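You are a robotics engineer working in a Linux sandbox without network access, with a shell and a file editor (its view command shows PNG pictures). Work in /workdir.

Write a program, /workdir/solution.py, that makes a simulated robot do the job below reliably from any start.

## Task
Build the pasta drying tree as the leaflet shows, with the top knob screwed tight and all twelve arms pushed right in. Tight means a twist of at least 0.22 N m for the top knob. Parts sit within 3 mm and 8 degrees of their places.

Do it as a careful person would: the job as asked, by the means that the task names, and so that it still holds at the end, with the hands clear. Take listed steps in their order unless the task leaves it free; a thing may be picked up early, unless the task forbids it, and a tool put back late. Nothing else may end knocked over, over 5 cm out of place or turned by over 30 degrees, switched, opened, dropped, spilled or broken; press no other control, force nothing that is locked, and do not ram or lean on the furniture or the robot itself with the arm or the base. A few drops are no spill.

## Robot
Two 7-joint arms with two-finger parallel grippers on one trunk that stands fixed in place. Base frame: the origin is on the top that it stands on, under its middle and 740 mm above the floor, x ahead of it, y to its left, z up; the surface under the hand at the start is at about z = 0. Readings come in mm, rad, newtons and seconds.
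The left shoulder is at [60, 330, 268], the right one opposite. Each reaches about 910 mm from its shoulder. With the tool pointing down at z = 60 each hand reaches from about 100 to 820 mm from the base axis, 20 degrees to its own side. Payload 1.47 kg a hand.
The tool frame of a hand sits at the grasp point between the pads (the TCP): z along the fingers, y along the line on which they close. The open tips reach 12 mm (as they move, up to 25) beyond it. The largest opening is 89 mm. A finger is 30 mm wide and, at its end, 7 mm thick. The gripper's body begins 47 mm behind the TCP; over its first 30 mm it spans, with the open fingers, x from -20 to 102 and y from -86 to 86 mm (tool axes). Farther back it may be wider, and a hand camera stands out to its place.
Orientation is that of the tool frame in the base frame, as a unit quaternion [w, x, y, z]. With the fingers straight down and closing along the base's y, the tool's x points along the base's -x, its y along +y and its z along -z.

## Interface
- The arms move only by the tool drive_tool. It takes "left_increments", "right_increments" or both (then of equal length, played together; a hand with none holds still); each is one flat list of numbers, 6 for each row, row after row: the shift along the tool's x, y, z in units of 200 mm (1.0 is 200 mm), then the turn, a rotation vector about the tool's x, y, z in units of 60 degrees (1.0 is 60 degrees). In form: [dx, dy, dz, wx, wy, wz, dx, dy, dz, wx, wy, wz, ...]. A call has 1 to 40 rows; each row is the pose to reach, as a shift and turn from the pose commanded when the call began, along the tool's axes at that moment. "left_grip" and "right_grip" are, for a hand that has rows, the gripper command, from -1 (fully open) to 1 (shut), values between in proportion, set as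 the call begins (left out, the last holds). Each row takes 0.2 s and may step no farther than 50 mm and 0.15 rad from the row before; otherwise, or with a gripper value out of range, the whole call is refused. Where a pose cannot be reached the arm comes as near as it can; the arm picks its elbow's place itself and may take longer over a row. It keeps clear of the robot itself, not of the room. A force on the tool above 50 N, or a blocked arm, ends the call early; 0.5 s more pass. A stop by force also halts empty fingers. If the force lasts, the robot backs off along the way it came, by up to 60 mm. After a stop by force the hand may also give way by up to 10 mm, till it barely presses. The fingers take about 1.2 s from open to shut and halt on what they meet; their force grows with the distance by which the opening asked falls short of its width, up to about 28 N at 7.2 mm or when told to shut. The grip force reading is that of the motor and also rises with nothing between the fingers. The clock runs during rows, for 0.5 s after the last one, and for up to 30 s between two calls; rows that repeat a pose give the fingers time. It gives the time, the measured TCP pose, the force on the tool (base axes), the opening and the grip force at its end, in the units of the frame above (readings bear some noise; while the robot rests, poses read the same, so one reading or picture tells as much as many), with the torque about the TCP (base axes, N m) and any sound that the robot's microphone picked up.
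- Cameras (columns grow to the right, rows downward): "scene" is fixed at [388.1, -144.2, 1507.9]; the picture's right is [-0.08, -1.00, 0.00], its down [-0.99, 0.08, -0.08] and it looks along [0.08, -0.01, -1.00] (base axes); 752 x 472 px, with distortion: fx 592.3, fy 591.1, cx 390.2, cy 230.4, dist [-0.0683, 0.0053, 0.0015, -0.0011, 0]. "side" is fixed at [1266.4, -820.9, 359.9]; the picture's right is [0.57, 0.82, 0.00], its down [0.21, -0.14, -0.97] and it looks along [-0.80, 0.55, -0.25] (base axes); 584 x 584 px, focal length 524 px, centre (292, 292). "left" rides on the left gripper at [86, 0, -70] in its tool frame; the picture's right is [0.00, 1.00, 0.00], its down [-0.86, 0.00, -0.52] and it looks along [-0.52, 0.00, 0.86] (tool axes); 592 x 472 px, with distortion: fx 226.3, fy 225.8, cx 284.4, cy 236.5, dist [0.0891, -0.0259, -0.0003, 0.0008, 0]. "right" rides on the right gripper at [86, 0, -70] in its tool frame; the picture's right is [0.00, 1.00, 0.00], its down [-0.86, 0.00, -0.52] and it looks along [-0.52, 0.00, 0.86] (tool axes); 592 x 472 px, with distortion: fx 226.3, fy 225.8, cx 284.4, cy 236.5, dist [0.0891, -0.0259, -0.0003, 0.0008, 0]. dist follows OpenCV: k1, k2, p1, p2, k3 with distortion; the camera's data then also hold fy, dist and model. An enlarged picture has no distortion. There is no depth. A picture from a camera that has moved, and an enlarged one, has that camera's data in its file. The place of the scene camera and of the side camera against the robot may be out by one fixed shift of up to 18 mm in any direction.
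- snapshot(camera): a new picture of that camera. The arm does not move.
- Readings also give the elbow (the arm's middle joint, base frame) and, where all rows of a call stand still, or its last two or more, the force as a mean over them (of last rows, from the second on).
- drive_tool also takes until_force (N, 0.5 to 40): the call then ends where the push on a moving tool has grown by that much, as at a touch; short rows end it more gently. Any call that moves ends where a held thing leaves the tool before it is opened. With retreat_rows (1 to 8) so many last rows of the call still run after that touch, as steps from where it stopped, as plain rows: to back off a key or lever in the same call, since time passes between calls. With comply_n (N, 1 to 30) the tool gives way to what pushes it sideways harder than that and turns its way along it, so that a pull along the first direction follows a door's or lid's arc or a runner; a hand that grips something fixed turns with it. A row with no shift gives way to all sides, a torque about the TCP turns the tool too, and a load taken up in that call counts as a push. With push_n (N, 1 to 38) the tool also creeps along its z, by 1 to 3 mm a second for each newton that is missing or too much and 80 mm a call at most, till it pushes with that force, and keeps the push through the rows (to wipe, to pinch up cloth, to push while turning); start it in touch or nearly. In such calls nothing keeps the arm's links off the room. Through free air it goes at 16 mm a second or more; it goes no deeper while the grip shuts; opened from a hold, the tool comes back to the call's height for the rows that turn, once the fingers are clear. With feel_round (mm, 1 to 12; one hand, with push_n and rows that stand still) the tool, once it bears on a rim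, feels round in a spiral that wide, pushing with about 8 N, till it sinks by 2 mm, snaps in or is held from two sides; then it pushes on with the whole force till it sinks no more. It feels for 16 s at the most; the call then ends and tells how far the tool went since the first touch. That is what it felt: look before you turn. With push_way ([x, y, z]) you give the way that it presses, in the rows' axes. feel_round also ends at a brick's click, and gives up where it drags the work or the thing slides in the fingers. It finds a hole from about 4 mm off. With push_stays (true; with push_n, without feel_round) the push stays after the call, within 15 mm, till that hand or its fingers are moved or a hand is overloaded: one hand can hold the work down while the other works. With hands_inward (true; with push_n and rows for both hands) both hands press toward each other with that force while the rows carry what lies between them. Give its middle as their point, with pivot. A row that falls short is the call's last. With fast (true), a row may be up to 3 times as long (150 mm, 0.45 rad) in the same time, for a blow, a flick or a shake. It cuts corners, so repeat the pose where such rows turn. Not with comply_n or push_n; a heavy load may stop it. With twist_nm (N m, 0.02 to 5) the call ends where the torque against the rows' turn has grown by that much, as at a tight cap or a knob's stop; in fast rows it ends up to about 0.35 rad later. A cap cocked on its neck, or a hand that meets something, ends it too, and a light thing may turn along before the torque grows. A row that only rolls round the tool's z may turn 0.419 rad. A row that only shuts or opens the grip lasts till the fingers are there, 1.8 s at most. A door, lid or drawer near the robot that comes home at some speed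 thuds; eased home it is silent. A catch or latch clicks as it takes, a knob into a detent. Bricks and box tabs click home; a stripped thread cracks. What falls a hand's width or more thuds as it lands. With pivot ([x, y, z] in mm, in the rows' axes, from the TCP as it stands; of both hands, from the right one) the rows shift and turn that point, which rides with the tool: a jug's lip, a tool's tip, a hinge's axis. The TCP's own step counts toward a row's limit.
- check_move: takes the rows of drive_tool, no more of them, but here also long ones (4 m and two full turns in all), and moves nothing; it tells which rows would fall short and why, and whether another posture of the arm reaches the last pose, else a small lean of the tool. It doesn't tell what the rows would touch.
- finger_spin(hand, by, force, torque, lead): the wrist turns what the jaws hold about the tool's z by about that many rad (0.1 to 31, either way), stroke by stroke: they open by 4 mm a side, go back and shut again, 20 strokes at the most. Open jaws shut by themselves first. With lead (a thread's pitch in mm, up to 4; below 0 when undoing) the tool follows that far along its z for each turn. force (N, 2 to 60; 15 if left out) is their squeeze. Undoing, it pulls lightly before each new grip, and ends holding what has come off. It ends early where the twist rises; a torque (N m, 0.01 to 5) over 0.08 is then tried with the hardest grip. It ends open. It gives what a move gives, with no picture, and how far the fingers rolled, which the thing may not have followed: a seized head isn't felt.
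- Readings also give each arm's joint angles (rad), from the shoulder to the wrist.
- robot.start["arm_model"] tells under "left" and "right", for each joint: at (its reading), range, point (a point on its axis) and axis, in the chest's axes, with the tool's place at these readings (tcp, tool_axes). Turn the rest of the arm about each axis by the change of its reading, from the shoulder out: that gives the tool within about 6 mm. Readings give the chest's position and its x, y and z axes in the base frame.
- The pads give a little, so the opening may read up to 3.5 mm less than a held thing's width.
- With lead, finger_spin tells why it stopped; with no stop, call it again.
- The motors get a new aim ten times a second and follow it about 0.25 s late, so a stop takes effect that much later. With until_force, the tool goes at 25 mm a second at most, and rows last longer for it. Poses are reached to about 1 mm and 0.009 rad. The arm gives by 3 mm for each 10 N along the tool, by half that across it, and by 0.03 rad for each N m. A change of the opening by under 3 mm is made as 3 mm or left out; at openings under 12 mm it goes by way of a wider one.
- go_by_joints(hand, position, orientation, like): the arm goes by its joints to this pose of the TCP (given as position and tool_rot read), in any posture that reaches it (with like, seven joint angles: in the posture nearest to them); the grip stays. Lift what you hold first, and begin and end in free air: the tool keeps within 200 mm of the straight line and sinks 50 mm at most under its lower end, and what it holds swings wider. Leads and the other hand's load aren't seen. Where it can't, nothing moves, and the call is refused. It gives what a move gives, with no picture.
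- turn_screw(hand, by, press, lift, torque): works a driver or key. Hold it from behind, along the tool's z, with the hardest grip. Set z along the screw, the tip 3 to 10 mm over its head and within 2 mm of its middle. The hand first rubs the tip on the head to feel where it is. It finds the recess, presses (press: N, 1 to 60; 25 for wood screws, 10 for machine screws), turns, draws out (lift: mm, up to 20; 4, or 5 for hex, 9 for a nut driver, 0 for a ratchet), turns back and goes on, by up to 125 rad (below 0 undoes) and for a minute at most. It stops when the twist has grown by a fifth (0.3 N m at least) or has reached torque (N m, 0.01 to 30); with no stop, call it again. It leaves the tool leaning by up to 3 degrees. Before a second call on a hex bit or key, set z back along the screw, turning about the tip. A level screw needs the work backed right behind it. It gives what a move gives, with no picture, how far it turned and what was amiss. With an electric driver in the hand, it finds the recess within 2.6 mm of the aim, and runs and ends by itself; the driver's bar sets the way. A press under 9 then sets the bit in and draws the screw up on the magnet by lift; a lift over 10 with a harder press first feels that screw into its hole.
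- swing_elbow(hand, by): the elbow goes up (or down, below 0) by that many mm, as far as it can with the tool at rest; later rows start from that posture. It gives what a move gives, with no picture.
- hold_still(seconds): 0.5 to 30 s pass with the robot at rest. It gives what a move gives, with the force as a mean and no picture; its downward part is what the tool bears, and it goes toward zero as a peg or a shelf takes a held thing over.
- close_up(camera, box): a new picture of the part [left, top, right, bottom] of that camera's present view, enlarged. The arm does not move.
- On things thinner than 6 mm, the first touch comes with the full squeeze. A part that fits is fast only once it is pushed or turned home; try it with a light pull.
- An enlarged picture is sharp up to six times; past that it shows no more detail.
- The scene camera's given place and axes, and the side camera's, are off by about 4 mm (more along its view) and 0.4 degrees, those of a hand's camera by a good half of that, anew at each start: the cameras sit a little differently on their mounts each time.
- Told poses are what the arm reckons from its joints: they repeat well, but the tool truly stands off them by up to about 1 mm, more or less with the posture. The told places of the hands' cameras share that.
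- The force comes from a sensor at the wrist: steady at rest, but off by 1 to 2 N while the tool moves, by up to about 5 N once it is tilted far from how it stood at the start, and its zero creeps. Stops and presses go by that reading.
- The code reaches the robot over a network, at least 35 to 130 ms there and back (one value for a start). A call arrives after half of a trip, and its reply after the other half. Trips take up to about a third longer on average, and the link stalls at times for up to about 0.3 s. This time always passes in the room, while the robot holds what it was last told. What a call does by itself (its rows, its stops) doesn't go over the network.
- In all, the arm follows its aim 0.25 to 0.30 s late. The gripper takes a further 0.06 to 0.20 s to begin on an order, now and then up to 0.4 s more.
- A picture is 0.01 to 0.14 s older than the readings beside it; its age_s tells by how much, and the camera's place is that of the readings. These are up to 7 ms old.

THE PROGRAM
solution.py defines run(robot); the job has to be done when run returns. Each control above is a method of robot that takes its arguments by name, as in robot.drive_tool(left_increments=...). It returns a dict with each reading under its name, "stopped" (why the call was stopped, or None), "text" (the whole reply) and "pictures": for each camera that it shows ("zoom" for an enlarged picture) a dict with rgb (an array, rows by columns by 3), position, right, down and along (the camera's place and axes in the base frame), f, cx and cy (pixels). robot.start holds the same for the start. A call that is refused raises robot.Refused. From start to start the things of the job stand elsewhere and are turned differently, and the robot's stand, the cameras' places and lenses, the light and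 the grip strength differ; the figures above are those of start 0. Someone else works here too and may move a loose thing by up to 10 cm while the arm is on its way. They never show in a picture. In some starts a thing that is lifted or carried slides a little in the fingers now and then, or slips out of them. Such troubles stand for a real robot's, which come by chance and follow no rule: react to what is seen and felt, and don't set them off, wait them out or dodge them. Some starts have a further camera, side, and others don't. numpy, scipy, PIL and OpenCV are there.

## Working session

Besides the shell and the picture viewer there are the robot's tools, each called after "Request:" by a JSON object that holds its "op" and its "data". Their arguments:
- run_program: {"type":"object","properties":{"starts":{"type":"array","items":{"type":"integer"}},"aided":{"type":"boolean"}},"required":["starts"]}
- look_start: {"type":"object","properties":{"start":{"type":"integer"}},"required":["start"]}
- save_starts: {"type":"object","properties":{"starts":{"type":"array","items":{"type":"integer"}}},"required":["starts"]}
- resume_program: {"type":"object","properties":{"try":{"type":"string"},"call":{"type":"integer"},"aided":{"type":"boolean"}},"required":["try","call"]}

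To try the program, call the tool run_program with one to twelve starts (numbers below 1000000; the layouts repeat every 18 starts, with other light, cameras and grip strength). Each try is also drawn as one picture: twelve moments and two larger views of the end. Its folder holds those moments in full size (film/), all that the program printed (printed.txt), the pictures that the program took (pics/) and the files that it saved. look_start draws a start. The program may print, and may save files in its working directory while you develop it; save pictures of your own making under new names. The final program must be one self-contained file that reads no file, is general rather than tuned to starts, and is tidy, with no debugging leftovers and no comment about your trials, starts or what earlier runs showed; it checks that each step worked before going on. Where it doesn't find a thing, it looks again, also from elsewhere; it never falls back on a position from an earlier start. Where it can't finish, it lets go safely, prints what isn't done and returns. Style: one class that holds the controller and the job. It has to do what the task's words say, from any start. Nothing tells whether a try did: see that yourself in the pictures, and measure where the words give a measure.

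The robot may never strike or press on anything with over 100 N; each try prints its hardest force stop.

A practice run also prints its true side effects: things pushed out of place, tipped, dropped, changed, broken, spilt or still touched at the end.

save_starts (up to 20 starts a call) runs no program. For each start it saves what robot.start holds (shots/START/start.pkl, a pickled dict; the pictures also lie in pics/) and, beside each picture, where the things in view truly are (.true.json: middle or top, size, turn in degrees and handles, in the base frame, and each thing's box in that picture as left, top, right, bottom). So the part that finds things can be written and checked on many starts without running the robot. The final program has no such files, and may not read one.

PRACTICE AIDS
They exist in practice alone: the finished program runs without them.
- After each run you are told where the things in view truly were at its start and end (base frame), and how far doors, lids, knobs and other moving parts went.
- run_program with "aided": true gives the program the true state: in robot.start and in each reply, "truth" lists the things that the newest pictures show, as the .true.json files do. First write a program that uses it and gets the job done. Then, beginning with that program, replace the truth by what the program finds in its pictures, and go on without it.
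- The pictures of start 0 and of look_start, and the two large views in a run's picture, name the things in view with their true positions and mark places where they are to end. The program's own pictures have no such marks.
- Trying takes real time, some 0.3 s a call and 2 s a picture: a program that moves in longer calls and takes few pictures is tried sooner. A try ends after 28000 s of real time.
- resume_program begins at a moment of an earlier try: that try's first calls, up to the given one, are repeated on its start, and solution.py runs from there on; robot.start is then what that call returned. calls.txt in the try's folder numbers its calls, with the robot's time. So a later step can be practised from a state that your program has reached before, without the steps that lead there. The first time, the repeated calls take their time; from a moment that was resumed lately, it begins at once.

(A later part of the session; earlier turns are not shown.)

```bash
cd /workdir; cat src/a_head.py src/d_robot.py
```

```text
"""Builds the pasta drying tree with two arms, guided by the hand cameras.

Lengths are in mm, forces in N; a pose is a 4 x 4 matrix in the base frame.
A part's frame has its origin at the end that leads when it is fitted, and z along its axis.
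"""
from functools import partial
from itertools import product

import cv2
import numpy as np
from scipy import ndimage
from scipy.spatial.transform import Rotation

HANDS = ('left', 'right')
OTHER = {'left': 'right', 'right': 'left'}
DEG = np.pi / 180
UP = np.array([0., 0., 1.])
FLOOR = -740.

# The arms: the left one mirrors the right one. The joints turn about z and y in turn.
MIRROR = {'left': np.array([-1., 1, -1, 1, -1, 1, -1]), 'right': np.ones(7)}
SHOULDER = {'left': np.array([60., 330, 268]), 'right': np.array([60., -330, 268])}
LINKS = np.array([[0, 0, 0], [0, 0, 0], [0, 0, 0], [52.5, 0, 293], [-77.5, 0, 342.5], [0, 0, 0], [-76, 0, 97],
                  [0, 0, 149.9]])
LOWEST = np.array([-3.054, -2.024, -3.054, -0.052, -3.054, -1.658, -3.054])
HIGHEST = np.array([3.054, 2.059, 3.054, 3.159, 3.054, 3.106, 3.054])
# Balls that cover an arm: link, x, y, z, radius. Link 7 is the tool.
ARM_BALLS = np.array([
    (0, 0, 0, -220, 62), (0, 0, 0, -150, 56), (0, 0, 0, -75, 56), (0, 0, 0, 0, 62), (1, 0, 80, 0, 64),
    (1, 0, 75, 70, 60), (1, 0, 35, 130, 60), (2, 0, 0, 190, 55), (2, 25, 0, 245, 58), (3, 0, 0, 0, 60),
    (3, 0, -80, 0, 60), (3, -40, -75, 60, 56), (3, -72, -35, 115, 56), (3, -77, 0, 170, 48), (4, 0, -25, -120, 46),
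    (4, 0, -65, -65, 42), (4, 0, -65, 0, 48), (5, 0, 0, 0, 54), (5, -40, 0, 0, 52), (5, -76, 0, 0, 52),
    (5, -76, 0, 50, 48), (7, 0, 0, -150, 46), (7, 0, 0, -112, 46), (7, 0, 20, -75, 32), (7, 0, -20, -75, 32),
    (7, -36, 0, -92, 28), (7, 88, 0, -74, 22), (7, 55, 0, -95, 16)], float)
# Capsules are rows of two ends and a radius.
MAST = np.array([(0, 0, 0, 0, 0, 36, 51), (0, 0, 40, 0, 0, 70, 43), (66, 16, 87, -66, 16, 87, 15), (66, -16, 87, -66, -16, 87, 15),
                 (-82, 0, 90, -82, 0, 94, 38), (-8, 0, 100, -125, 0, 600, 23), (-125, 0, 600, -100, 0, 790, 40)], float)
MAP_CORNER, MAP_CELL, MAP_SHAPE = np.array([-600., -1100, 0]), 10., (175, 205, 75)


class TreeBuilder:
    """Drives the robot and builds the tree. A step that fails raises RuntimeError and can be tried again."""

    def __init__(self, robot):
        self.robot = robot
        self.now = robot.start
        self.random = np.random.default_rng(0)
        self.lens, self.mount = {}, {}  # for each hand: a whole picture of its camera, and that camera's place
        self.held = dict.fromkeys(HANDS)  # name and pose in the tool frame
        self.source = {}  # where each hand took its part
        self.passing = {}  # for each hand: does it hold its part only to lay it elsewhere
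        self.zero = {}  # each hand's force reading in free air
        self.cloud = np.zeros((0, 3))  # points of the room
        self.known = np.zeros(MAP_SHAPE[:2], bool)  # cells that the robot has been over
        self.room = None  # the distance to the nearest furniture, for each cell and height
        self.table = np.zeros(MAP_SHAPE[:2], bool)
        self.bare = np.zeros(MAP_SHAPE[:2], int)  # above 0 where most pictures showed nothing but table
        self.unseen = np.ones(MAP_SHAPE[:2])
        self.loose = []  # name, pose and certainty of the parts on the table
        self.phantoms = []  # name and place of sightings that a closer look did not bear out
        self.slots = []  # empty places in the racks
        self.ready, self.gathered, self.setbacks = False, False, 0
        self.dead_ends = []  # postures to which no way was found during the present step
        self.site = self.ease = None  # where the tree is to stand, and the costs of the facings there
        self.tree = None  # the foot's frame, once it stands where the tree is built
        self.fitted, self.tight = [], False
        self.arms = {}  # for each filled hole: is its arm right in

    # ----- readings and plain moves

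    def call(self, name, **arguments):
        reply = getattr(self.robot, name)(**arguments)
        if 'left_position' in reply:
            self.now = reply
        return reply

    def tool(self, hand):
        w, x, y, z = self.now[hand + '_tool_rot']
        return pose(self.now[hand + '_position'], Rotation.from_quat([x, y, z, w]).as_matrix())

    def joints(self, hand):
        return np.array(self.now[hand + '_joint angles'])

    def force(self, hand):
        return np.array(self.now[hand + '_force'])

    def opening(self, hand):
        return self.now[hand + '_opening']

    def drive(self, rows, width=None, **options):
        """Plays equally long lists of tool poses, one for each hand given; tells whether they ran to their end."""
        for first in range(0, len(next(iter(rows.values()))), 40):
            arguments = dict(options)
            for hand, poses in rows.items():
                steps = [offset(inv(self.tool(hand)) @ T) / np.repeat([200, 60 * DEG], 3) for T in poses[first:first + 40]]
                arguments[hand + '_increments'] = np.ravel(steps).tolist()
                if width is not None:
                    arguments[hand + '_grip'] = float(np.clip(1 - width / 44.6, -1, 1))
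            reply = self.call('drive_tool', **arguments)
            if reply['stopped'] or 'out of reach' in reply['text']:
                return False
        return True

    def move(self, goals, step=25., rest=1, **options):
        """Moves the tools straight to their goals, then rests for some rows."""
        ways = {hand: offset(inv(self.tool(hand)) @ T) for hand, T in goals.items()}
        n = 1 + int(max(max(np.linalg.norm(v[:3]) / step, np.linalg.norm(v[3:]) / .1) for v in ways.values()))
        return self.drive({hand: [self.tool(hand) @ nudge(v * min(i / n, 1)) for i in range(1, n + 1 + rest)]
                           for hand, v in ways.items()}, **options)

    def go(self, goals, step=25., **options):
        """A move that has to arrive."""
        self.move(goals, step, **options)
        for hand, T in goals.items():
            if np.abs(offset(inv(T) @ self.tool(hand)) * np.repeat([1, 100], 3)).max() > 5:
                raise RuntimeError(f'the {hand} hand did not get to its place')

    def rise(self, hands, height, step=25., **options):
        return self.move({hand: shift(z=height) @ self.tool(hand) for hand in hands}, step, 0, **options)

    def grip(self, hands, width, rest=0):
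        self.drive({hand: [self.tool(hand)] * (1 + rest) for hand in hands}, width)

    def lower(self, hand, goal, force, careful=(0, 12)):
        """Goes to goal till the tool meets something, slowest within the given distances from it; tells if it got there."""
        start, rows = self.tool(hand), []
        way = offset(inv(goal) @ start)
        whole = left = np.linalg.norm(way[:3])
        while left > 0:
            left = max(0, left - (2 if careful[0] <= left - 2 <= careful[1] else 5))
            rows.append(goal @ nudge(way * left / whole))
        return self.drive({hand: rows + [goal]}, until_force=force)

    def tare(self, hands):
        self.grip(hands, None, 2)
        self.zero.update({hand: self.force(hand) for hand in hands})

    def press(self, frames, holds, force, floor=-np.inf):
        """Feeds parts into holes in short steps, giving way sideways, till they push with a force; below 0 it pulls.

        Each hand's frame has z out of its hole, and its hold is the part's pose in the tool frame. Two hands are
        kept in balance. It also ends where the sum of the parts' z sinks to floor. Returns these z and the pushes."""
        hands = list(frames)
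        for step in range(40):
            errors = np.array([offset(inv(frames[hand]) @ self.tool(hand) @ holds[hand]) for hand in hands])
            felt = np.array([(self.force(hand) - self.zero[hand]) @ frames[hand][:3, :3] for hand in hands])
            heights, pushes = errors[:, 2], felt[:, 2]
            self.log('   ', force, errors[:, :3].ravel().round(1), np.degrees(errors[:, 3:]).ravel().round(1), felt.ravel().round(1))  #D
            if step == 0:
                first = heights
            if force > 0:
                drifts = pushes.min() > 25 and np.ptp(heights - first) > 8
                there = pushes.min() > force - 1 or heights.sum() < floor or np.abs(felt[:, :2]).max() > 12 or drifts
            else:
                there = pushes.max() < force + 1 or (heights - first).max() > 13
            if there or (step and self.now['stopped']):
                break
            advance = np.clip(.55 * (np.clip(force, pushes.max() - 7, pushes.min() + 4) - pushes), -4, 2.2)
            if force > 0 and pushes.min() < .8:
                advance = np.where(pushes > 1.4, .55 * (1.4 - pushes), advance)
            if force > 0 and pushes.max() < 2:
                advance[heights < heights.max() - 4] = 0
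                advance /= 5 if np.abs(errors[:, :2]).max() > 1.2 and step % 3 < 2 else 1
            slack = np.sign(felt[:, :2]) * np.maximum(np.abs(felt[:, :2]) - .6, 0) * (pushes < 8)[:, None]
            rows = {}
            for hand, error, aside, ahead in zip(hands, errors, .25 * slack, advance):
                goal = nudge(np.r_[.4 * error[:2] + aside, error[2] - ahead, .4 * error[3:]])
                rows[hand] = [frames[hand] @ goal @ inv(holds[hand])] * 2
                frames[hand] = frames[hand] @ shift(*aside)
            self.drive(rows)
        return heights, pushes

    # ----- keeping clear

    def balls(self, hand, Q, width=None, load=None):
        """Centres and radii of balls that cover the arm, its fingers and what they carry."""
        half = (self.opening(hand) if width is None else width) / 2
        fingers = [(7, 0, side * y, z, r) for side in (1, -1)
                   for y, z, r in ((half + 3, 6, 16), (half + 16, -22, 20), (half / 2 + 36, -48, 20))]
        table = np.vstack([ARM_BALLS * [1, 1, MIRROR[hand][0], 1, 1], fingers])
        load = load or self.held[hand]
        if load:
            name, hold = load
            shell = cover(name)
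            table = np.vstack([table, np.c_[np.full(len(shell), 7), put(hold, shell[:, :3]), shell[:, 3]]])
        P, R = link_frames(hand, Q)
        link = table[:, 0].astype(int)
        return P[:, link] + np.einsum('nkij,kj->nki', R[:, link], table[:, 1:4]), table[:, 4]

    def as_capsules(self, hand, q, **hand_state):
        centres, radii = self.balls(hand, q, **hand_state)
        return np.c_[centres[0], centres[0], radii]

    def clearance(self, hand, Q, things, other, floor=45., working=False, **hand_state):
        """The least gap of each posture to the room, the things, the other arm and the arm's own root.

        At work the fingers and their load may come close to the table and the things."""
        centres, radii = self.balls(hand, Q, **hand_state)
        body = len(ARM_BALLS)
        near = slice(4, body if working else None)
        gaps = [capsule_gaps(centres[:, 4:], other) - radii[4:] - 15,
                capsule_gaps(centres[:, 4:], MAST) - radii[4:] - (0 if working else 8),
                capsule_gaps(centres[:, near], things) - radii[near] if len(things) else np.full((len(centres), 1), 999.),
                centres[:, near, 2][:, 5:] - radii[near][5:] - floor,
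                (np.linalg.norm(centres[:, 17:, None] - centres[:, None, :9], axis=3) - radii[17:, None]
                 - radii[:9]).min(2) - 10]
        if self.room is not None:
            cells = ((centres[:, 5:] - MAP_CORNER) / MAP_CELL).reshape(-1, 3).T
            gaps.append(ndimage.map_coordinates(self.room, cells, order=1, mode='nearest').reshape(len(centres), -1)
                        - radii[5:])
        return np.min([gap.min(1) for gap in gaps], 0)

    def postures(self, hand, poses, things=None, other=None, floors=None, samples=90, **hand_state):
        """Rates the ways to pass through some tool poses: the first in free air, the others at work.

        Returns the costs and, for each way, its posture at every pose; the cheapest way comes first."""
        things = self.standing() if things is None else things
        other = self.as_capsules(OTHER[hand], self.joints(OTHER[hand]))[:4] if other is None else other
        Q = solve_joints(hand, poses[0], samples)
        Q = Q[(link_frames(hand, Q)[0][:, 3, 2] > 300) & (joint_room(Q).min(1) > .12)]
        ways, cost = Q[:, None], np.zeros(len(Q))
        for i, T in enumerate(poses):
            if not len(ways):
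                break
            Q, there = follow(hand, ways[:, -1], T)
            gap = self.clearance(hand, Q, things, other, floors[i] if floors else 30 * (i == 0), i > 0, **hand_state)
            elbow = link_frames(hand, Q)[0][:, 3, 2]
            strain = (25 * (np.maximum(0, .55 - joint_room(Q)) ** 2).sum(1) + 12 * np.maximum(0, 1.1 - Q[:, 3]) ** 2
                      + (np.maximum(0, 40 - gap) / 18) ** 2 + (560 - elbow) / 90 + np.abs(Q - ways[:, -1]).max(1) ** 2)
            ok = there & (gap > 6) & (joint_room(Q).min(1) > .12) & (Q[:, 3] > .65)
            ways, cost = np.concatenate([ways, Q[:, None]], 1)[ok], np.maximum(cost, strain)[ok]
        order = np.argsort(cost)
        return cost[order], ways[order, 1:]

    def route(self, hand, goal, floor, most):
        """A list of postures from the present one to goal, with straight free legs between them, or None."""
        start, things = self.joints(hand), self.standing()
        other = self.as_capsules(OTHER[hand], self.joints(OTHER[hand]))
        ends = self.clearance(hand, [start, goal], things, other, floor)

        def free(a, b):
            Q = np.linspace(a, b, int(np.abs(b - a).max() / .025) + 2)
            # The margin shrinks toward the two ends, down to what they have themselves.
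            margin = np.minimum(ends[0] - 1 + 60 * np.abs(Q - start).max(1), ends[1] - 1 + 60 * np.abs(Q - goal).max(1))
            return (self.clearance(hand, Q, things, other, floor) > np.minimum(margin, most)).all()

        def escapes(q):
            T = tool_pose(hand, q)
            for back, rise in ((0, 130), (70, 0), (60, 100), (140, 40), (0, 260)):
                Q, there = follow(hand, q[None], shift(z=rise) @ T @ shift(z=-back))
                if there[0] and joint_room(Q).min() > .05 and free(q, Q[0]):
                    yield Q[0], 0

        if ends[1] < -10:
            return None
        if free(start, goal):
            return [start, goal]
        trees = [[(start, None), *escapes(start)], [(goal, None), *escapes(goal)]]
        links = [(i, j) for i in range(len(trees[0])) for j in range(len(trees[1]))]
        link = next((pair for pair in links if free(trees[0][pair[0]][0], trees[1][pair[1]][0])), None)
        for attempt in range(900):
            if link:
                break
            side = attempt % 2
            spread = .5 + min(attempt / 200, 1.5)
            target = np.clip(start + (goal - start) * self.random.random() + self.random.normal(0, spread, 7),
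                             LOWEST + .1, HIGHEST - .1)
            i = int(np.argmin([np.linalg.norm(q - target) for q, _ in trees[side]]))
            q = trees[side][i][0]
            new = q + (target - q) * min(1, .7 / np.linalg.norm(target - q))
            if link_frames(hand, new)[0][0, 3, 2] < 300 or not free(q, new):
                continue
            trees[side].append((new, i))
            j = int(np.argmin([np.linalg.norm(q - new) for q, _ in trees[1 - side]]))
            if free(new, trees[1 - side][j][0]):
                link = (j, len(trees[1]) - 1) if side else (len(trees[0]) - 1, j)
        if not link:
            return None
        halves = []
        for tree, i in zip(trees, link):
            halves.append([])
            while i is not None:
                q, i = tree[i]
                halves[-1].append(q)
        path, short = halves[0][::-1] + halves[1], [start]
        while len(path) > 1:
            path = path[next(i for i in range(len(path) - 1, 0, -1) if i == 1 or free(path[0], path[i])):]
            short.append(path[0])
        return short

    def swing(self, hand, q):
        """Takes the arm by its joints to a posture close by; tells whether it got there."""
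        T, came = tool_pose(hand, q), self.joints(hand)
        x, y, z, w = Rotation.from_matrix(T[:3, :3]).as_quat().tolist()
        try:
            reply = self.call('go_by_joints', hand=hand, position=T[:3, 3].tolist(), orientation=[w, x, y, z], like=q.tolist())
        except self.robot.Refused:
            return False
        if self.held[hand]:
            self.still_holds(hand)
        if reply['stopped']:
            self.move({hand: tool_pose(hand, .3 * came + .7 * self.joints(hand))})
            raise RuntimeError(f'the {hand} arm met something')
        return np.abs(self.joints(hand) - q).max() < .35

    def travel(self, hand, goal, floor=45.):
        """Takes the arm to the posture goal through free air; tells whether it got there."""
        for stride in (1., .5, .25):
            path = self.route(hand, goal, floor, 28) or self.route(hand, goal, floor, 10)
            if path is None:
                break
            if all(self.swing(hand, q) for a, b in zip(path, path[1:])
                   for q in np.linspace(a, b, int(np.abs(b - a).max() / stride) + 2)[1:]):
                return True
        self.log('no route', hand, goal, path is None)  #D
        self.dead_ends.append((hand, goal))
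        return False

    def distinct(self, hand, cost, ways, most, inertia=.12):
        """Some clearly different ways that are cheap and near to the arm's posture, with their costs."""
        if not len(cost):
            return cost, ways
        cost, chosen = cost + inertia * ((ways[:, 0] - self.joints(hand)) ** 2).sum(1), []
        cost += 5 * sum(np.abs(ways[:, 0] - q).max(1) < .5 for other, q in self.dead_ends if other == hand)
        for i in np.argsort(cost):
            if len(chosen) < most and all(np.abs(ways[i, 0] - ways[j, 0]).max() > .2 + 1.5 / most for j in chosen):
                chosen.append(i)
        return cost[chosen], ways[chosen]

    def make_way(self, hand, zone, margin=45):
        """Takes an arm out of a zone of capsules, unless it is clear of it."""
        def gaps(Q):
            centres, radii = self.balls(hand, Q)
            return (capsule_gaps(centres[:, 4:], zone) - radii[4:] + 15 * (np.arange(4, len(radii)) < 7)).min(1)

        if gaps(self.joints(hand))[0] > margin:
            return
        other = self.as_capsules(OTHER[hand], self.joints(OTHER[hand]))
        outward = np.sign(SHOULDER[hand][1])
        options = [self.postures(hand, [downward(SHOULDER[hand] + radius * heading(outward * way * DEG) + rise * UP, side * DEG)],
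                                 other=other, samples=30)
                   for radius, rise in ((260, 260), (400, 220)) for way in (-10, 20, 50, 80) for side in (0, 120, 240)]
        cost, ways = (np.concatenate(part) for part in zip(*options))
        if len(cost):
            cost = cost + (np.maximum(0, margin + 80 - gaps(ways[:, 0])) / 40) ** 2
            any(self.travel(hand, way[0]) for way in self.distinct(hand, cost, ways, 3)[1])

    def enter(self, hand, way, view=()):
        """Takes the arm to the first posture of a way, with the other arm clear of that way and of a view."""
        zone = np.vstack([self.as_capsules(hand, q) for q in way] + list(view))
        self.make_way(OTHER[hand], zone, 30)
        if self.travel(hand, way[0]):
            return True
        passage = [self.as_capsules(hand, q) for q in np.linspace(self.joints(hand), way[0], 6)]
        self.make_way(OTHER[hand], np.vstack([zone] + passage), 120)
        return self.travel(hand, way[0])

    def try_reach(self, hand, poses, view=(), **options):
        """Takes the tool to the first of the poses, in a posture from which it can pass through the others."""
        return any(self.enter(hand, way, view) for way in self.distinct(hand, *self.postures(hand, poses, **options), 3)[1])

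    def reach(self, hand, poses, view=(), **options):
        """The same, where it has to get there."""
        if not self.try_reach(hand, poses, view, **options):
            raise RuntimeError(f'the {hand} hand found no way')

    def effort(self, hand, poses, **options):
        """The cost of the best way through some poses, from where the arm is."""
        return min(self.distinct(hand, *self.postures(hand, poses, samples=45, **options), 1)[0], default=np.inf)

    def standing(self):
        """Capsules for as much of the tree as is built."""
        if self.tree is None:
            return np.zeros((0, 7))
        return np.array([capsule(name, self.tree @ SEATS[name]) for name in self.fitted]
                        + [capsule('arm', self.tree @ hole_frame(hole) @ shift(z=HOME + 3)) for hole in self.arms]
                        ).reshape(-1, 7)
```

```bash
cd /workdir; cat src/b_parts.py src/c_vision.py src/e_see.py
```

```text
def hole_frame(hole):
    """The frame of an arm's hole on the tree's axis, with z pointing outward. Odd holes are in the lower hub."""
    return level(UP * (223 if hole % 2 else 271), heading(hole * 30 * DEG))


def pair(hole):
    """The two opposite holes that the hands work on together."""
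    return {'left': (hole + 6) % 12, 'right': hole}


def rod_grip(along, above, lean):
    """The tool's pose on a rod: over its y side, leaning so that fingers and camera face its leading end."""
    return shift(0, above, along) @ turn(x=90 * DEG + lean) @ turn(z=-90 * DEG)


# Solids are coaxial: low end, high end, radius, fillet, is it a hexagon. Holes: frame, radius, is it a hexagon.
ARM_HOLES = [(hole_frame(hole) @ shift(z=28.9), 5.95, False) for hole in range(12)]
SHAPES = dict(
    foot=dict(solids=[(0, 18, 84.9, 1.4, False), (18, 44, 18.95, 1.6, False)],
              holes=[(shift(z=44), 8.1, True), (shift(62, 0, 44), 5.3, False)]),
    post=dict(solids=[(0, 25, 7.8, 2, True), (25, 190.4, 14.05, 1.2, False), (190.5, 265, 7, 1.2, True),
                      (265, 275, 3.8, 1, False)]),
    wand=dict(solids=[(0, 148.5, 4.8, 1.1, False), (148.5, 180, 7.9, 2.7, False)]),
    **{name: dict(solids=[(0, 28, 29, 2, False)],
                  holes=[(shift(z=28.1), 7.16, True)] + [(shift(z=-z) @ T, *rest) for T, *rest in ARM_HOLES[odd::2]])
       for name, z, odd in (('cherry', 209, 1), ('walnut', 257, 0))},
    spacer=dict(solids=[(0, 20, 16, 1, False)], holes=[(shift(z=20), 8.5, False)]),
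    knob=dict(solids=[(0, 16, 12.9, .4, False), (16, 30.3, 17.75, 1.1, False)]),
    arm=dict(solids=[(0, 150, 6, 1, False)]))
# The places of the trunk's parts in the foot's frame, in the leaflet's order.
SEATS = dict(post=shift(z=19), wand=shift(62, 0, 18), cherry=shift(z=209), spacer=shift(z=237), walnut=shift(z=257),
             knob=shift(z=285))
CUP = dict(solids=[(0, 26.2, 9.3, .1, False)])
# Edges of the open fingers, and the hand camera's usual place, in the tool frame.
FINGER = np.array([[(11.9, 53.2, 14.3), (11.8, 49, 14.2)], [(11.8, 54.5, 12.2), (11.8, 54.6, -1.3)],
                   [(11.9, 55.5, -5.4), (11.9, 55.7, -23.5)], [(10.4, 44.4, 10.1), (-6.9, 44.4, 10)],
                   [(-12.9, 44.2, 4.6), (-13, 44.2, -22.6)]])
FINGERS = dict(lines=np.vstack([FINGER, FINGER * [1, -1, 1]]))
CAMERA = shift(86, 0, -70) @ turn(y=-31.27 * DEG) @ turn(z=90 * DEG)
RODS = ('post', 'wand', 'arm')
# How each part stands out: weights for lightness, redness and blueness; the contrast; heights of what is spotted;
# how far from its middle or axis the two colours are taken; the least share of its edges that must show.
LOOKS = dict(foot=((.3, -1, 1), .45, [10], (64, 102), .65), cherry=((0, 1, 0), .3, [14], (20, 39), .62),
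             wand=((0, 1, 0), .22, [20.5, 7], (0, 11), .62), post=((1, 0, 0), .25, [30.2, 14], (0, 20), .68),
             walnut=((-.6, -.5, 1), .35, [14], (20, 39), .72), arm=((1, 0, 0), .22, [22, 6], (0, 11), .74),
             spacer=((-1, 0, 0), .7, [20], (3, 12), .73), knob=((-.6, -.5, 1), .35, [18], (11, 26), .8))
MAP = np.stack(np.meshgrid(*(MAP_CORNER[i] + MAP_CELL * np.arange(MAP_SHAPE[i]) for i in (0, 1)), 0., indexing='ij'), -1)[:, :, 0]
ARM_GRIP = rod_grip(100, 12, 30 * DEG)
END_PUSH = rod_grip(168, 6, 8 * DEG)  # the narrow side of the shut fingers bears on the arm's outer end
END_FOR_END = shift(z=150) @ turn(y=np.pi)
FACINGS = np.arange(-165, -14, 15) * DEG  # directions from the tree's axis to the right hand
PITCH = 1.25  # of the knob's thread
HOME = 13.  # from the tree's axis to the inner end of an arm that is right in
WIND_UP = 8 * DEG  # how far the trunk's joints twist before the foot turns along
# What the fingers take hold of: its width, their opening before, and the TCP's height on a standing part.
GRIPS = dict(foot=(37.6, 56, 42), post=(28, 46, None), wand=(10, 26, None), cherry=(58, 74, 35), spacer=(32, 48, 28),
             walnut=(58, 74, 30), knob=(35.5, 51, 36), arm=(12, 24, None))


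def pixels(picture, points):
    """Where points of the base frame show in a picture."""
    C = put(inv(picture['eye']), points)
    x, y = (C[..., i] / np.maximum(C[..., 2], 1) for i in (0, 1))
    if 'dist' in picture:
        k1, k2, p1, p2, k3 = picture['dist']
        r = np.minimum(x * x + y * y, 3)
        s = 1 + k1 * r + k2 * r ** 2 + k3 * r ** 3
        x, y = x * s + 2 * p1 * x * y + p2 * (r + 2 * x * x), y * s + p1 * (r + 2 * y * y) + 2 * p2 * x * y
    return np.stack([picture['cx'] + picture['f'] * x, picture['cy'] + picture.get('fy', picture['f']) * y], -1)


def sample(image, at):
    return cv2.remap(image, np.float32(at), None, cv2.INTER_LINEAR, borderMode=cv2.BORDER_REPLICATE)


def unblocked(eye, points, balls):
    """Tells which points no ball hides from the eye."""
    rays, centres = points - eye, balls[:, :3] - eye
    dot = unit(rays) @ centres.T
    along = np.clip(dot, 0, np.linalg.norm(rays, axis=-1)[..., None])
    return ((centres ** 2).sum(1) + along * (along - 2 * dot) > balls[:, 3] ** 2).all(-1)


def in_sight(picture, points):
    """Tells which points lie within a picture and not behind the robot."""
    if points.size > 12000:
        return np.concatenate([in_sight(picture, half) for half in np.array_split(points, 2)])
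    at, eye, balls = pixels(picture, points), picture['eye'][:3, 3], picture['blockers']
    return (unblocked(eye, points, balls) & (at > 4).all(-1) & (at < np.array(picture['rgb'].shape[1::-1]) - 5).all(-1)
            & ((points - eye) @ picture['eye'][:3, 1] < .74 * ((points - eye) @ picture['eye'][:3, 2])))


def rim(radius, hexagon, n):
    """Points round a circle or a hexagon, and the directions of the line there."""
    if hexagon:
        corners = np.array([heading(k * 60 * DEG) for k in range(7)]) * radius / np.cos(30 * DEG)
        sides = np.diff(corners, axis=0)
        points = corners[:6, None] + sides[:, None] * np.linspace(.2, .8, n // 6)[:, None]
        return points.reshape(-1, 3), np.repeat(unit(sides), n // 6, 0)
    a = (np.arange(n) + .5) * 2 * np.pi / n
    return np.c_[np.cos(a), np.sin(a), 0 * a] * radius, np.c_[-np.sin(a), np.cos(a), 0 * a]


def covered(shape, eye, points):
    """Tells which points a shape hides from the eye; all in the shape's frame."""
    hidden, rays = np.zeros(len(points), bool), eye - points + 1e-9
    for low, high, radius, fillet, _ in shape.get('solids', ()):
        skin = .3 + .4 * fillet
        first, last = np.sort([(low + skin - points[:, 2]) / rays[:, 2], (high - skin - points[:, 2]) / rays[:, 2]], 0)
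        first, last = np.maximum(first, 0), np.minimum(last, 1)
        t = np.clip(-(points * rays)[:, :2].sum(1) / (rays[:, :2] ** 2).sum(1), first, last)
        hidden |= (first < last) & (np.linalg.norm((points + t[:, None] * rays)[:, :2], axis=1) < radius - skin)
    return hidden


def outline(shape, eye):
    """Points on the edges that a shape shows to the eye, and the edges' directions; all in the shape's frame."""
    edges = [(np.linspace(a, b, 12), np.tile(unit(b - a), (12, 1))) for a, b in shape.get('lines', ())]
    away, toward = np.hypot(*eye[:2]), bearing(eye)
    for low, high, radius, fillet, hexagon in shape.get('solids', ()):
        if hexagon:
            corners = np.arange(6) * 60 * DEG
            front = away * np.cos(toward - corners - 30 * DEG) > radius
            shown = front | np.roll(front, 1) if np.linalg.norm(eye) < 200 else front != np.roll(front, 1)
            flanks = [heading(a) * radius / np.cos(30 * DEG) for a in corners[shown]]
        else:
            flanks = [heading(toward + side * np.arccos(radius / away)) * radius for side in (1, -1) if away > radius]
        heights = np.linspace(low + fillet + .5, high - fillet - .5, int(np.clip((high - low) / 3, 6, 40)))
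        edges += [(flank + heights[:, None] * UP, np.tile(UP, (len(heights), 1))) for flank in flanks]
        for z, side in ((low + fillet, -1), (high - fillet, 1)):
            points, along = rim(radius - fillet, hexagon, 48 if radius < 25 else 96)
            points[:, 2] = z
            outward, normal = np.cross(along, UP), unit(np.cross(along, eye - points))
            normal *= np.sign((normal * (outward + side * UP)).sum(1))[:, None]
            grazed = ((normal * outward).sum(1) > -1e-3) & (normal[:, 2] * side > -1e-3)
            edges.append(((points + fillet * normal)[grazed], along[grazed]))
    for T, radius, hexagon in shape.get('holes', ()):
        if unit(eye - T[:3, 3]) @ T[:3, 2] > .25:
            points, along = rim(radius, hexagon, 36)
            edges.append((put(T, points), along @ T[:3, :3].T))
    return tuple(np.vstack(part) for part in zip(*edges))


def fit(scene, sigma, search=True):
    """Adjusts parameters till the edges of a scene lie on the edges in its pictures.

    scene(x) lists (shape, pose, picture); sigma tells how far each parameter may be from zero.
    Returns the parameters and, for each entry of the scene, the share of its edges that were found."""
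    sigma, random = np.array(sigma, float), np.random.default_rng(0)
    n = len(sigma)
    x = np.zeros(n)
    for stage in range(-2 * search, 4):
        entries, moved = scene(x * sigma), [scene((x + 1e-3 * e) * sigma) for e in np.eye(n)]
        J, probes = [], []
        for i, (shape, T, picture) in enumerate(entries):
            eye = picture['eye'][:3, 3]
            points, along = outline(shape, put(inv(T), eye))
            seen = in_sight(picture, put(T, points))
            for other, S, shown_in in entries:
                if shown_in is picture:
                    seen &= ~covered(other, put(inv(S), eye), put(inv(S) @ T, points))
            points, along = points[seen], along[seen]
            at = pixels(picture, put(T, points))
            tangent = unit(pixels(picture, put(T, points + .1 * along)) - at)
            normal = tangent[:, ::-1] * [1, -1]
            J.append(np.stack([((pixels(m[i][2], put(m[i][1], points)) - at) * normal).sum(1) * 1e3 for m in moved], 1))
            probes.append((picture, at, tangent, normal))
        owner, J = np.repeat(np.arange(len(J)), [len(j) for j in J]), np.vstack(J)
        if len(J) < 12:
            return x * sigma, np.zeros(len(entries))
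        spread = (1, .4, 0)[min(stage + 2, 2)]
        span = int(np.clip(2.5 * spread * np.linalg.norm(J, axis=1).max(), 8, 120))
        steps, rows = np.arange(-span, span + 1.), np.arange(len(J))
        profiles = np.vstack([sum(sample(picture['log'], (at + a * tangent)[:, None] + normal[:, None] * steps[:, None])
                                  for a in (-2, 0, 2)) / 3 for picture, at, tangent, normal in probes if len(at)])
        contrast, slope = (np.linalg.norm(ndimage.gaussian_filter1d(p, 1., axis=1, order=1, mode='nearest'), axis=2)
                           for p in (profiles, np.exp(profiles)))
        edge = contrast / (contrast + .05)
        if spread:
            best, scatter = np.zeros(n), np.eye(n) * spread ** 2
            for blur in (span / 16, span / 32, 1, .7):
                trials = np.vstack([best, random.multivariate_normal(best, scatter, 1200)])
                columns = np.clip(np.rint(trials @ J.T) + span, 0, 2 * span).astype(int)
                score = (ndimage.gaussian_filter1d(edge, max(blur, .7), axis=1)[rows, columns].mean(1)
                         - .002 * ((trials + x) ** 2).sum(1))
                elite = trials[np.argsort(-score)[:25]]
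                best, scatter = elite[0], np.cov(elite.T).reshape(n, n) * 1.5 + np.eye(n) * 1e-6
            x = x + best
            continue
        width = 3 if stage < 2 else 2
        j = np.argmax((contrast * np.exp(-.5 * (steps / width) ** 2))[:, 1:-1], 1) + 1
        for _ in range(2):
            j = np.clip(j + np.sign(slope[rows, j + 1] - slope[rows, j - 1]).astype(int)
                        * (np.maximum(slope[rows, j + 1], slope[rows, j - 1]) > slope[rows, j]), 1, 2 * span - 1)
        a, b, c = slope[rows, j - 1], slope[rows, j], slope[rows, j + 1]
        gap = steps[j] + np.clip(.5 * (a - c) / np.minimum(a - 2 * b + c, -1e-9), -.5, .5)
        trust, change = edge[rows, j] * (b >= np.maximum(a, c)), np.zeros(n)
        for _ in range(4):
            weighted = J.T * trust / (1 + ((gap - J @ change) * 2 / width) ** 2) ** 2
            change = np.linalg.solve(weighted @ J + 2 * np.eye(n), weighted @ gap - 2 * x)
        x = x + change
    found = (np.abs(gap - J @ change) < 1.5) & (trust > .2)
    return x * sigma, np.bincount(owner, found, len(entries)) / np.maximum(np.bincount(owner, None, len(entries)), 20)

    # ----- seeing

    def picture(self, hand, points=None):
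        """A picture by a hand's camera: a whole one, or one enlarged around some points."""
        if points is None:
            picture = self.lens[hand] = self.call('snapshot', camera=hand)['pictures'][hand]
        else:
            at = pixels(dict(self.lens[hand], eye=self.tool(hand) @ self.mount[hand]), points)
            size = np.array(self.lens[hand]['rgb'].shape[1::-1])
            half = np.clip(np.ptp(at, axis=0) / 2 + 14, 42, size / 2)
            centre = np.clip((at.max(0) + at.min(0)) / 2, half, size - half)
            box = np.rint(np.r_[centre - half, centre + half]).tolist()
            picture = self.call('close_up', camera=hand, box=box)['pictures']['zoom']
        half, tip = self.opening(hand) / 2, fingertip(self.opening(hand))
        fingers = np.array([(x, side * y, z, r) for side in (1, -1) for x, y, z, r in
                            [(x, half + 7, tip - back, 8.5) for x in (-7, 7) for back in range(4, 46, 6)]
                            + [(0, half + 18, tip - 52, 20), (0, half / 2 + 46, -48, 22)]])
        fingers[:, :3] = put(self.tool(hand), fingers[:, :3])
        arms = [self.as_capsules(h, self.joints(h))[:21 if h == hand else None, 3:] for h in HANDS]
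        return dict(picture, eye=self.tool(hand) @ self.mount.get(hand, CAMERA), blockers=np.vstack([fingers, beads(MAST), *arms]),
                    log=np.log(cv2.GaussianBlur(np.float32(picture['rgb']), (0, 0), .7) + 25))

    def calibrate(self, hand):
        """Finds the camera's place on the hand from where it shows the open fingers."""
        pictures = [dict(self.picture(hand), eye=CAMERA, blockers=np.zeros((0, 4)))]
        x, share = fit(lambda x: [(FINGERS, shift(*x), picture) for picture in pictures], [2.5] * 3)
        self.log('calibrate', hand, x, share)  #D
        self.mount[hand] = shift(*-x) @ CAMERA
        if share.mean() < .7:
            self.rise([hand], 40)
            raise RuntimeError(f'the {hand} camera does not show the fingers clearly')

    def chart(self, hand, end):
        """Takes two pictures, here and at the pose end, and adds what they show to the map of the room."""
        first = self.picture(hand)
        self.move({hand: end})
        if np.linalg.norm(self.tool(hand)[:3, 3] - end[:3, 3]) < 30:
            points = stereo(first, self.picture(hand))[::2]
            if self.tree is not None:
                points = points[np.linalg.norm((points - self.tree[:3, 3])[:, :2], axis=1) > 210]
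            self.cloud = np.vstack([self.cloud, points])
        for h in HANDS:
            for x, y, _, radius in np.vstack([self.as_capsules(h, self.joints(h))[:, 3:], np.r_[SHOULDER[h], 170]]):
                self.known |= np.hypot(MAP[..., 0] - x, MAP[..., 1] - y) < radius + 15
        self.update_map()

    def update_map(self):
        heights = height_map(self.cloud, self.known)
        self.room = MAP_CELL * ndimage.distance_transform_edt(heights[..., None] <= np.arange(MAP_SHAPE[2]) * MAP_CELL)
        self.table = hull(level_cells(self.cloud, 0, 12, 1)) & (heights == 0) & (MAP[..., 0] > -250)

    def take_up_view(self, target, need):
        """Brings a hand's camera high over a place, to see much of what is needed. Returns the hand and its two poses."""
        wanted = (need > .1 * need.max()) & (np.linalg.norm(MAP - target, axis=2) < 160)
        blockers, options = np.vstack([beads(MAST), beads(self.standing())]), []
        for hand in (hand for hand in HANDS if not self.held[hand]):
            inward = unit((SHOULDER[hand] + (350, 0, 0) - target) * (1, 1, 0))
            for aside, height in ((0, 600), (130, 560), (260, 520)):
                eye = target + aside * inward + height * UP
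                hidden = need[wanted] @ ~unblocked(eye, MAP[wanted], blockers) / (need[wanted].sum() + 1e-9)
                for side in self.random.random() + np.arange(8) * 45 * DEG:
                    T = turn(*np.cross(-UP, unit(target - eye))) @ downward((0, 0, 0), side, 13 * DEG)
                    T = shift(*(eye - put(T, CAMERA[:3, 3]))) @ T
                    poses = [T @ shift(y=-90), T]
                    options.append((self.effort(hand, poses, floors=[330] * 2) + aside / 110 + 6 * hidden, hand, eye, poses))
        for hand in sorted(HANDS, key=lambda h: min([option[0] for option in options if option[1] == h], default=np.inf)):
            cost, _, eye, poses = min((option for option in options if option[1] == hand), key=lambda option: option[0],
                                      default=(np.inf,) * 4)
            self.log('glance', target, hand, cost)  #D
            if cost < np.inf:
                cone = [np.r_[target, target + (eye - target) * part, radius] for part, radius in ((.3, 200), (.9, 60))]
                if self.try_reach(hand, poses, cone, floors=[330] * 2):
                    return hand, poses
        return None, None

    def glance(self, need):
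        """Looks down on the place where a look is needed most, and notes the parts and the bare table there."""
        blurred = ndimage.gaussian_filter(need, 11)
        target = MAP[np.unravel_index(np.argmax(blurred), need.shape)]
        hand, poses = self.take_up_view(target, need)
        self.unseen[np.linalg.norm(MAP - target, axis=2) < 130] *= .4
        if not hand:
            return
        if self.opening(hand) < 85:
            self.grip([hand], 90)
        self.chart(hand, poses[1])
        corners = [(x, y, 100) for x in (-72, 72) for y in (-95, 8)]
        picture = self.picture(hand, put(self.tool(hand) @ self.mount[hand], corners))
        picture['blockers'] = np.vstack([picture['blockers'], beads(self.standing())])
        names = [name for name in LOOKS if name not in self.fitted and (name != 'foot' or self.tree is None)]
        found = find_parts(picture, names, target, 420)
        self.log('  found', [(name, round(share, 2)) for name, _, share in found])  #D
        for name, T, share in found:
            if self.table[cells_under(put(T, np.outer([0, .5, 1], UP) * length(name)))].all():
                self.note(name, T, share - .5 * (1 - unit(picture['eye'][:3, 3] - middle(name, T))[2]))
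        seen = in_sight(picture, MAP) & (unit(MAP - picture['eye'][:3, 3])[..., 2] < -.75)
        self.unseen *= 1 - .9 * ndimage.uniform_filter(np.float32(ndimage.binary_erosion(seen, iterations=4)), 9)
        if (seen & self.table).sum() > 100:
            self.bare = np.where(seen, (self.bare + np.where(plain_cells(picture, seen & self.table), 1, -1)).clip(-2, 2), self.bare)

    def note(self, name, T, certainty):
        """Keeps a part in mind, unless a surer sighting contradicts it."""
        def clashes(other, S, _):
            if other == name != 'arm':
                return True
            core = np.linspace(*put(T, np.outer([.25, .75], UP) * length(name)), 9)
            return np.median(capsule_gaps(core * (1, 1, 0), capsule(other, S)[None] * (1, 1, 0, 1, 1, 0, 1))) < 9

        certainty -= .2 * sum(name == other and np.linalg.norm(at - middle(name, T)) < 15 for other, at in self.phantoms)
        rivals = [part for part in self.loose if clashes(*part)]
        if all(part[2] <= certainty for part in rivals):
            self.forget(*rivals)
            self.loose.append((name, T, certainty))

    def forget(self, *parts):
        self.loose = [part for part in self.loose if not any(part is gone for gone in parts)]

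    def suspect(self, place, radius):
        """Makes the next search begin around a place."""
        self.unseen = np.maximum(self.unseen, .2 + 40 * (np.linalg.norm((MAP - place)[..., :2], axis=2) < radius))

    def search(self, wanted, looks, sure=0.):
        """Looks over the table till as many of each part are known as wanted; tells whether they are.

        It looks first near the other parts, and where something lies that is not accounted for."""
        within = np.min([np.linalg.norm((MAP - SHOULDER[hand])[..., :2], axis=2) for hand in HANDS], 0)
        within = (within < 800) & (within > 110) & (capsule_gaps(MAP, MAST[:1]) > 10)
        for look in range(looks + 1):
            if all(sum(part[0] == name and part[2] > sure for part in self.loose) >= n for name, n in wanted.items()):
                return True
            if look < looks:
                known = np.vstack([self.standing(), *(capsule(*part[:2]) for part in self.loose if part[2] > sure), MAST[0]])
                gaps = capsule_gaps(MAP, known * (1, 1, 0, 1, 1, 0, 1))
                chance = (.1 + np.exp(-(gaps / 280) ** 2)) * np.where((self.bare > 0) | (gaps < 12), .1, 1)
                self.glance(self.unseen * chance * self.table * within)
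        return False

    def find(self, name):
        if not (self.search({name: 1}, 5, .55) or self.search({name: 1}, 4)):
            raise RuntimeError(f'the {name} is nowhere to be seen')
        return next(part for part in self.loose if part[0] == name)

    def measure(self, hand, part):
        """Looks closely at a loose part under the hand and returns what is now known of it."""
        def fitted(guess, sigma):
            x, share = fit(lambda x: [(SHAPES[name], lying(name, guess, x), picture)], sigma)
            T = lying(name, guess, x)
            return share[0] - .4 * (not looks_like(picture, name, T, name in RODS)), T

        name, T, _ = part
        around = [rim(bulk(name)[2] + 8, False, 8)[0] + z * UP for z in (-8, length(name) + 8)]
        picture = self.picture(hand, put(T, np.vstack(around)))
        if name in RODS:
            resting = [level(middle(name, T) * (1, 1, 0) + z * UP, T[:3, 2] * (1, 1, 0)) @ shift(z=-length(name) / 2)
                       for z in LOOKS[name][2]]
            resting += [guess @ shift(z=sum(bulk(name)[:2])) @ turn(y=np.pi) for guess in resting if name != 'arm']
            fits = [fitted(guess, [6, 6, .04]) for guess in resting]
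            leaning = max((fitted(guess, [4, 4, .03, 5, .05]) for _, guess in fits), key=lambda f: f[0])
            fits += [leaning] * int(leaning[0] > max(f[0] for f in fits) + .08)
        else:
            fits = [fitted(T, [6, 6, .06 if name == 'foot' else .3])]
        share, T = max(fits, key=lambda f: f[0])
        self.log('measure', name, middle(name, T), np.degrees([bearing(T[:3, 2 * (name in RODS)]), T[2, 2] * (name in RODS)]), [round(f[0], 2) for f in fits], name in RODS and (round(leaning[0], 2), middle(name, leaning[1])[2].round(1), np.degrees(leaning[1][2, 2]).round(1)), looks_like(picture, name, T, name in RODS))  #D
        self.draw(picture, [(SHAPES[name], T)])  #D
        self.forget(part)
        if share <= .6:
            self.suspect(middle(name, part[1]), 130)
            self.phantoms.append((name, middle(name, part[1])))
            raise RuntimeError(f'the {name} is not where it was')
        self.note(name, T, 2.)
        return self.loose[-1]

    def still_holds(self, hand):
        """Makes sure that the fingers still hold their part."""
        name = self.held[hand][0]
        if abs(self.opening(hand) - GRIPS[name][0]) > 4:
            self.held[hand] = None
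            self.suspect(self.tool(hand)[:3, 3], 200)
            raise RuntimeError(f'the {name} is not in the {hand} hand as it should be')

    def check_hold(self, hand, also=np.zeros((0, 3))):
        """Measures how the part sits in the fingers, from a picture that also shows some points. Returns the picture."""
        def fitted(sigma, search=True, start=0):
            def moved(x):
                return nudge(np.r_[(start + x)[:5], 0]) @ hold @ turn(z=x[5])

            x, share = fit(lambda x: [(SHAPES[name], tool @ moved(x), picture)], sigma, search)
            return share[0] - .06 * np.any(start), moved(x)

        self.still_holds(hand)
        name, hold = self.held[hand]
        near = np.vstack([rim(bulk(name)[2] + 3, False, 8)[0] + z * UP for z in (-3, min(length(name), 40))])
        picture, tool = self.picture(hand, np.vstack([put(self.tool(hand) @ hold, near), also])), self.tool(hand)
        firm, wide = fitted([.5, .3, .5, .004, .003, .08]), np.array([4, .6, 4, .015, .06, .1])
        fits = [fitted(wide, False), fitted(wide)]
        while len(fits) < 8 and max(share for share, _ in fits + [firm]) < .8:
            fits.append(fitted(wide, start=self.random.normal(0, 1.8 * wide)))
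        slid = max(fits, key=lambda f: f[0])
        # A rod's distance from the camera shows only faintly, so it takes clear signs that it has slid.
        needed = .15 if name in RODS and np.linalg.norm((slid[1] - firm[1])[:3, 3]) < 3 else .04 if name in RODS else -.03
        self.held[hand] = name, (slid if slid[0] > firm[0] + needed else firm)[1]
        self.log('  hold', hand, name, firm[0], slid[0], offset(slid[1] @ inv(hold)) * np.repeat([1, 57.3], 3), 'tip', (slid[1] - hold)[:3, 3], 'SLID' * bool(slid[0] > firm[0] + needed))  #D
        self.draw(picture, [(SHAPES[name], tool @ self.held[hand][1])])  #D
        return picture

    def locate(self, hand, picture, shapes, frame, sigma):
        """Corrects a frame by a picture of the shapes that stand in it; sigma is for its shift and its turn.

        Returns it with the share of the first shape's edges that were found."""
        load = [(SHAPES[self.held[hand][0]], self.tool(hand) @ self.held[hand][1], picture)] if self.held[hand] else []

        def scene(x):
            return [(shape, frame @ nudge(x) @ T, picture) for shape, T in shapes] + load

        x, share = fit(scene, sigma)
        if share[0] < .8:
            wide = fit(scene, np.multiply(sigma, [3, 3, 1, 1, 1, 2.5]))
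            x, share = wide if wide[1].sum() > share.sum() + .08 else (x, share)
        self.log('  locate', hand, x[:3], np.degrees(x[3:]), share)  #D
        self.draw(picture, [entry[:2] for entry in scene(x)])  #D
        if share[0] < .45:
            if not self.fitted:
                self.suspect(self.tree[:3, 3], 130)
                self.tree = None
            raise RuntimeError('the tree does not look as it should')
        return frame @ shift(*x[:3]) @ turn(z=x[5]), share[0]

    def stack(self, above, holes=()):
        """The shape of the trunk as far as it is built, from some height up."""
        solids = [(max(low + SEATS[name][2, 3], above), high + SEATS[name][2, 3], *rest) for name in self.fitted if name != 'wand'
                  for low, high, *rest in SHAPES[name]['solids'] if high + SEATS[name][2, 3] > above]
        return dict(solids=solids, holes=[ARM_HOLES[hole] for hole in holes])
```

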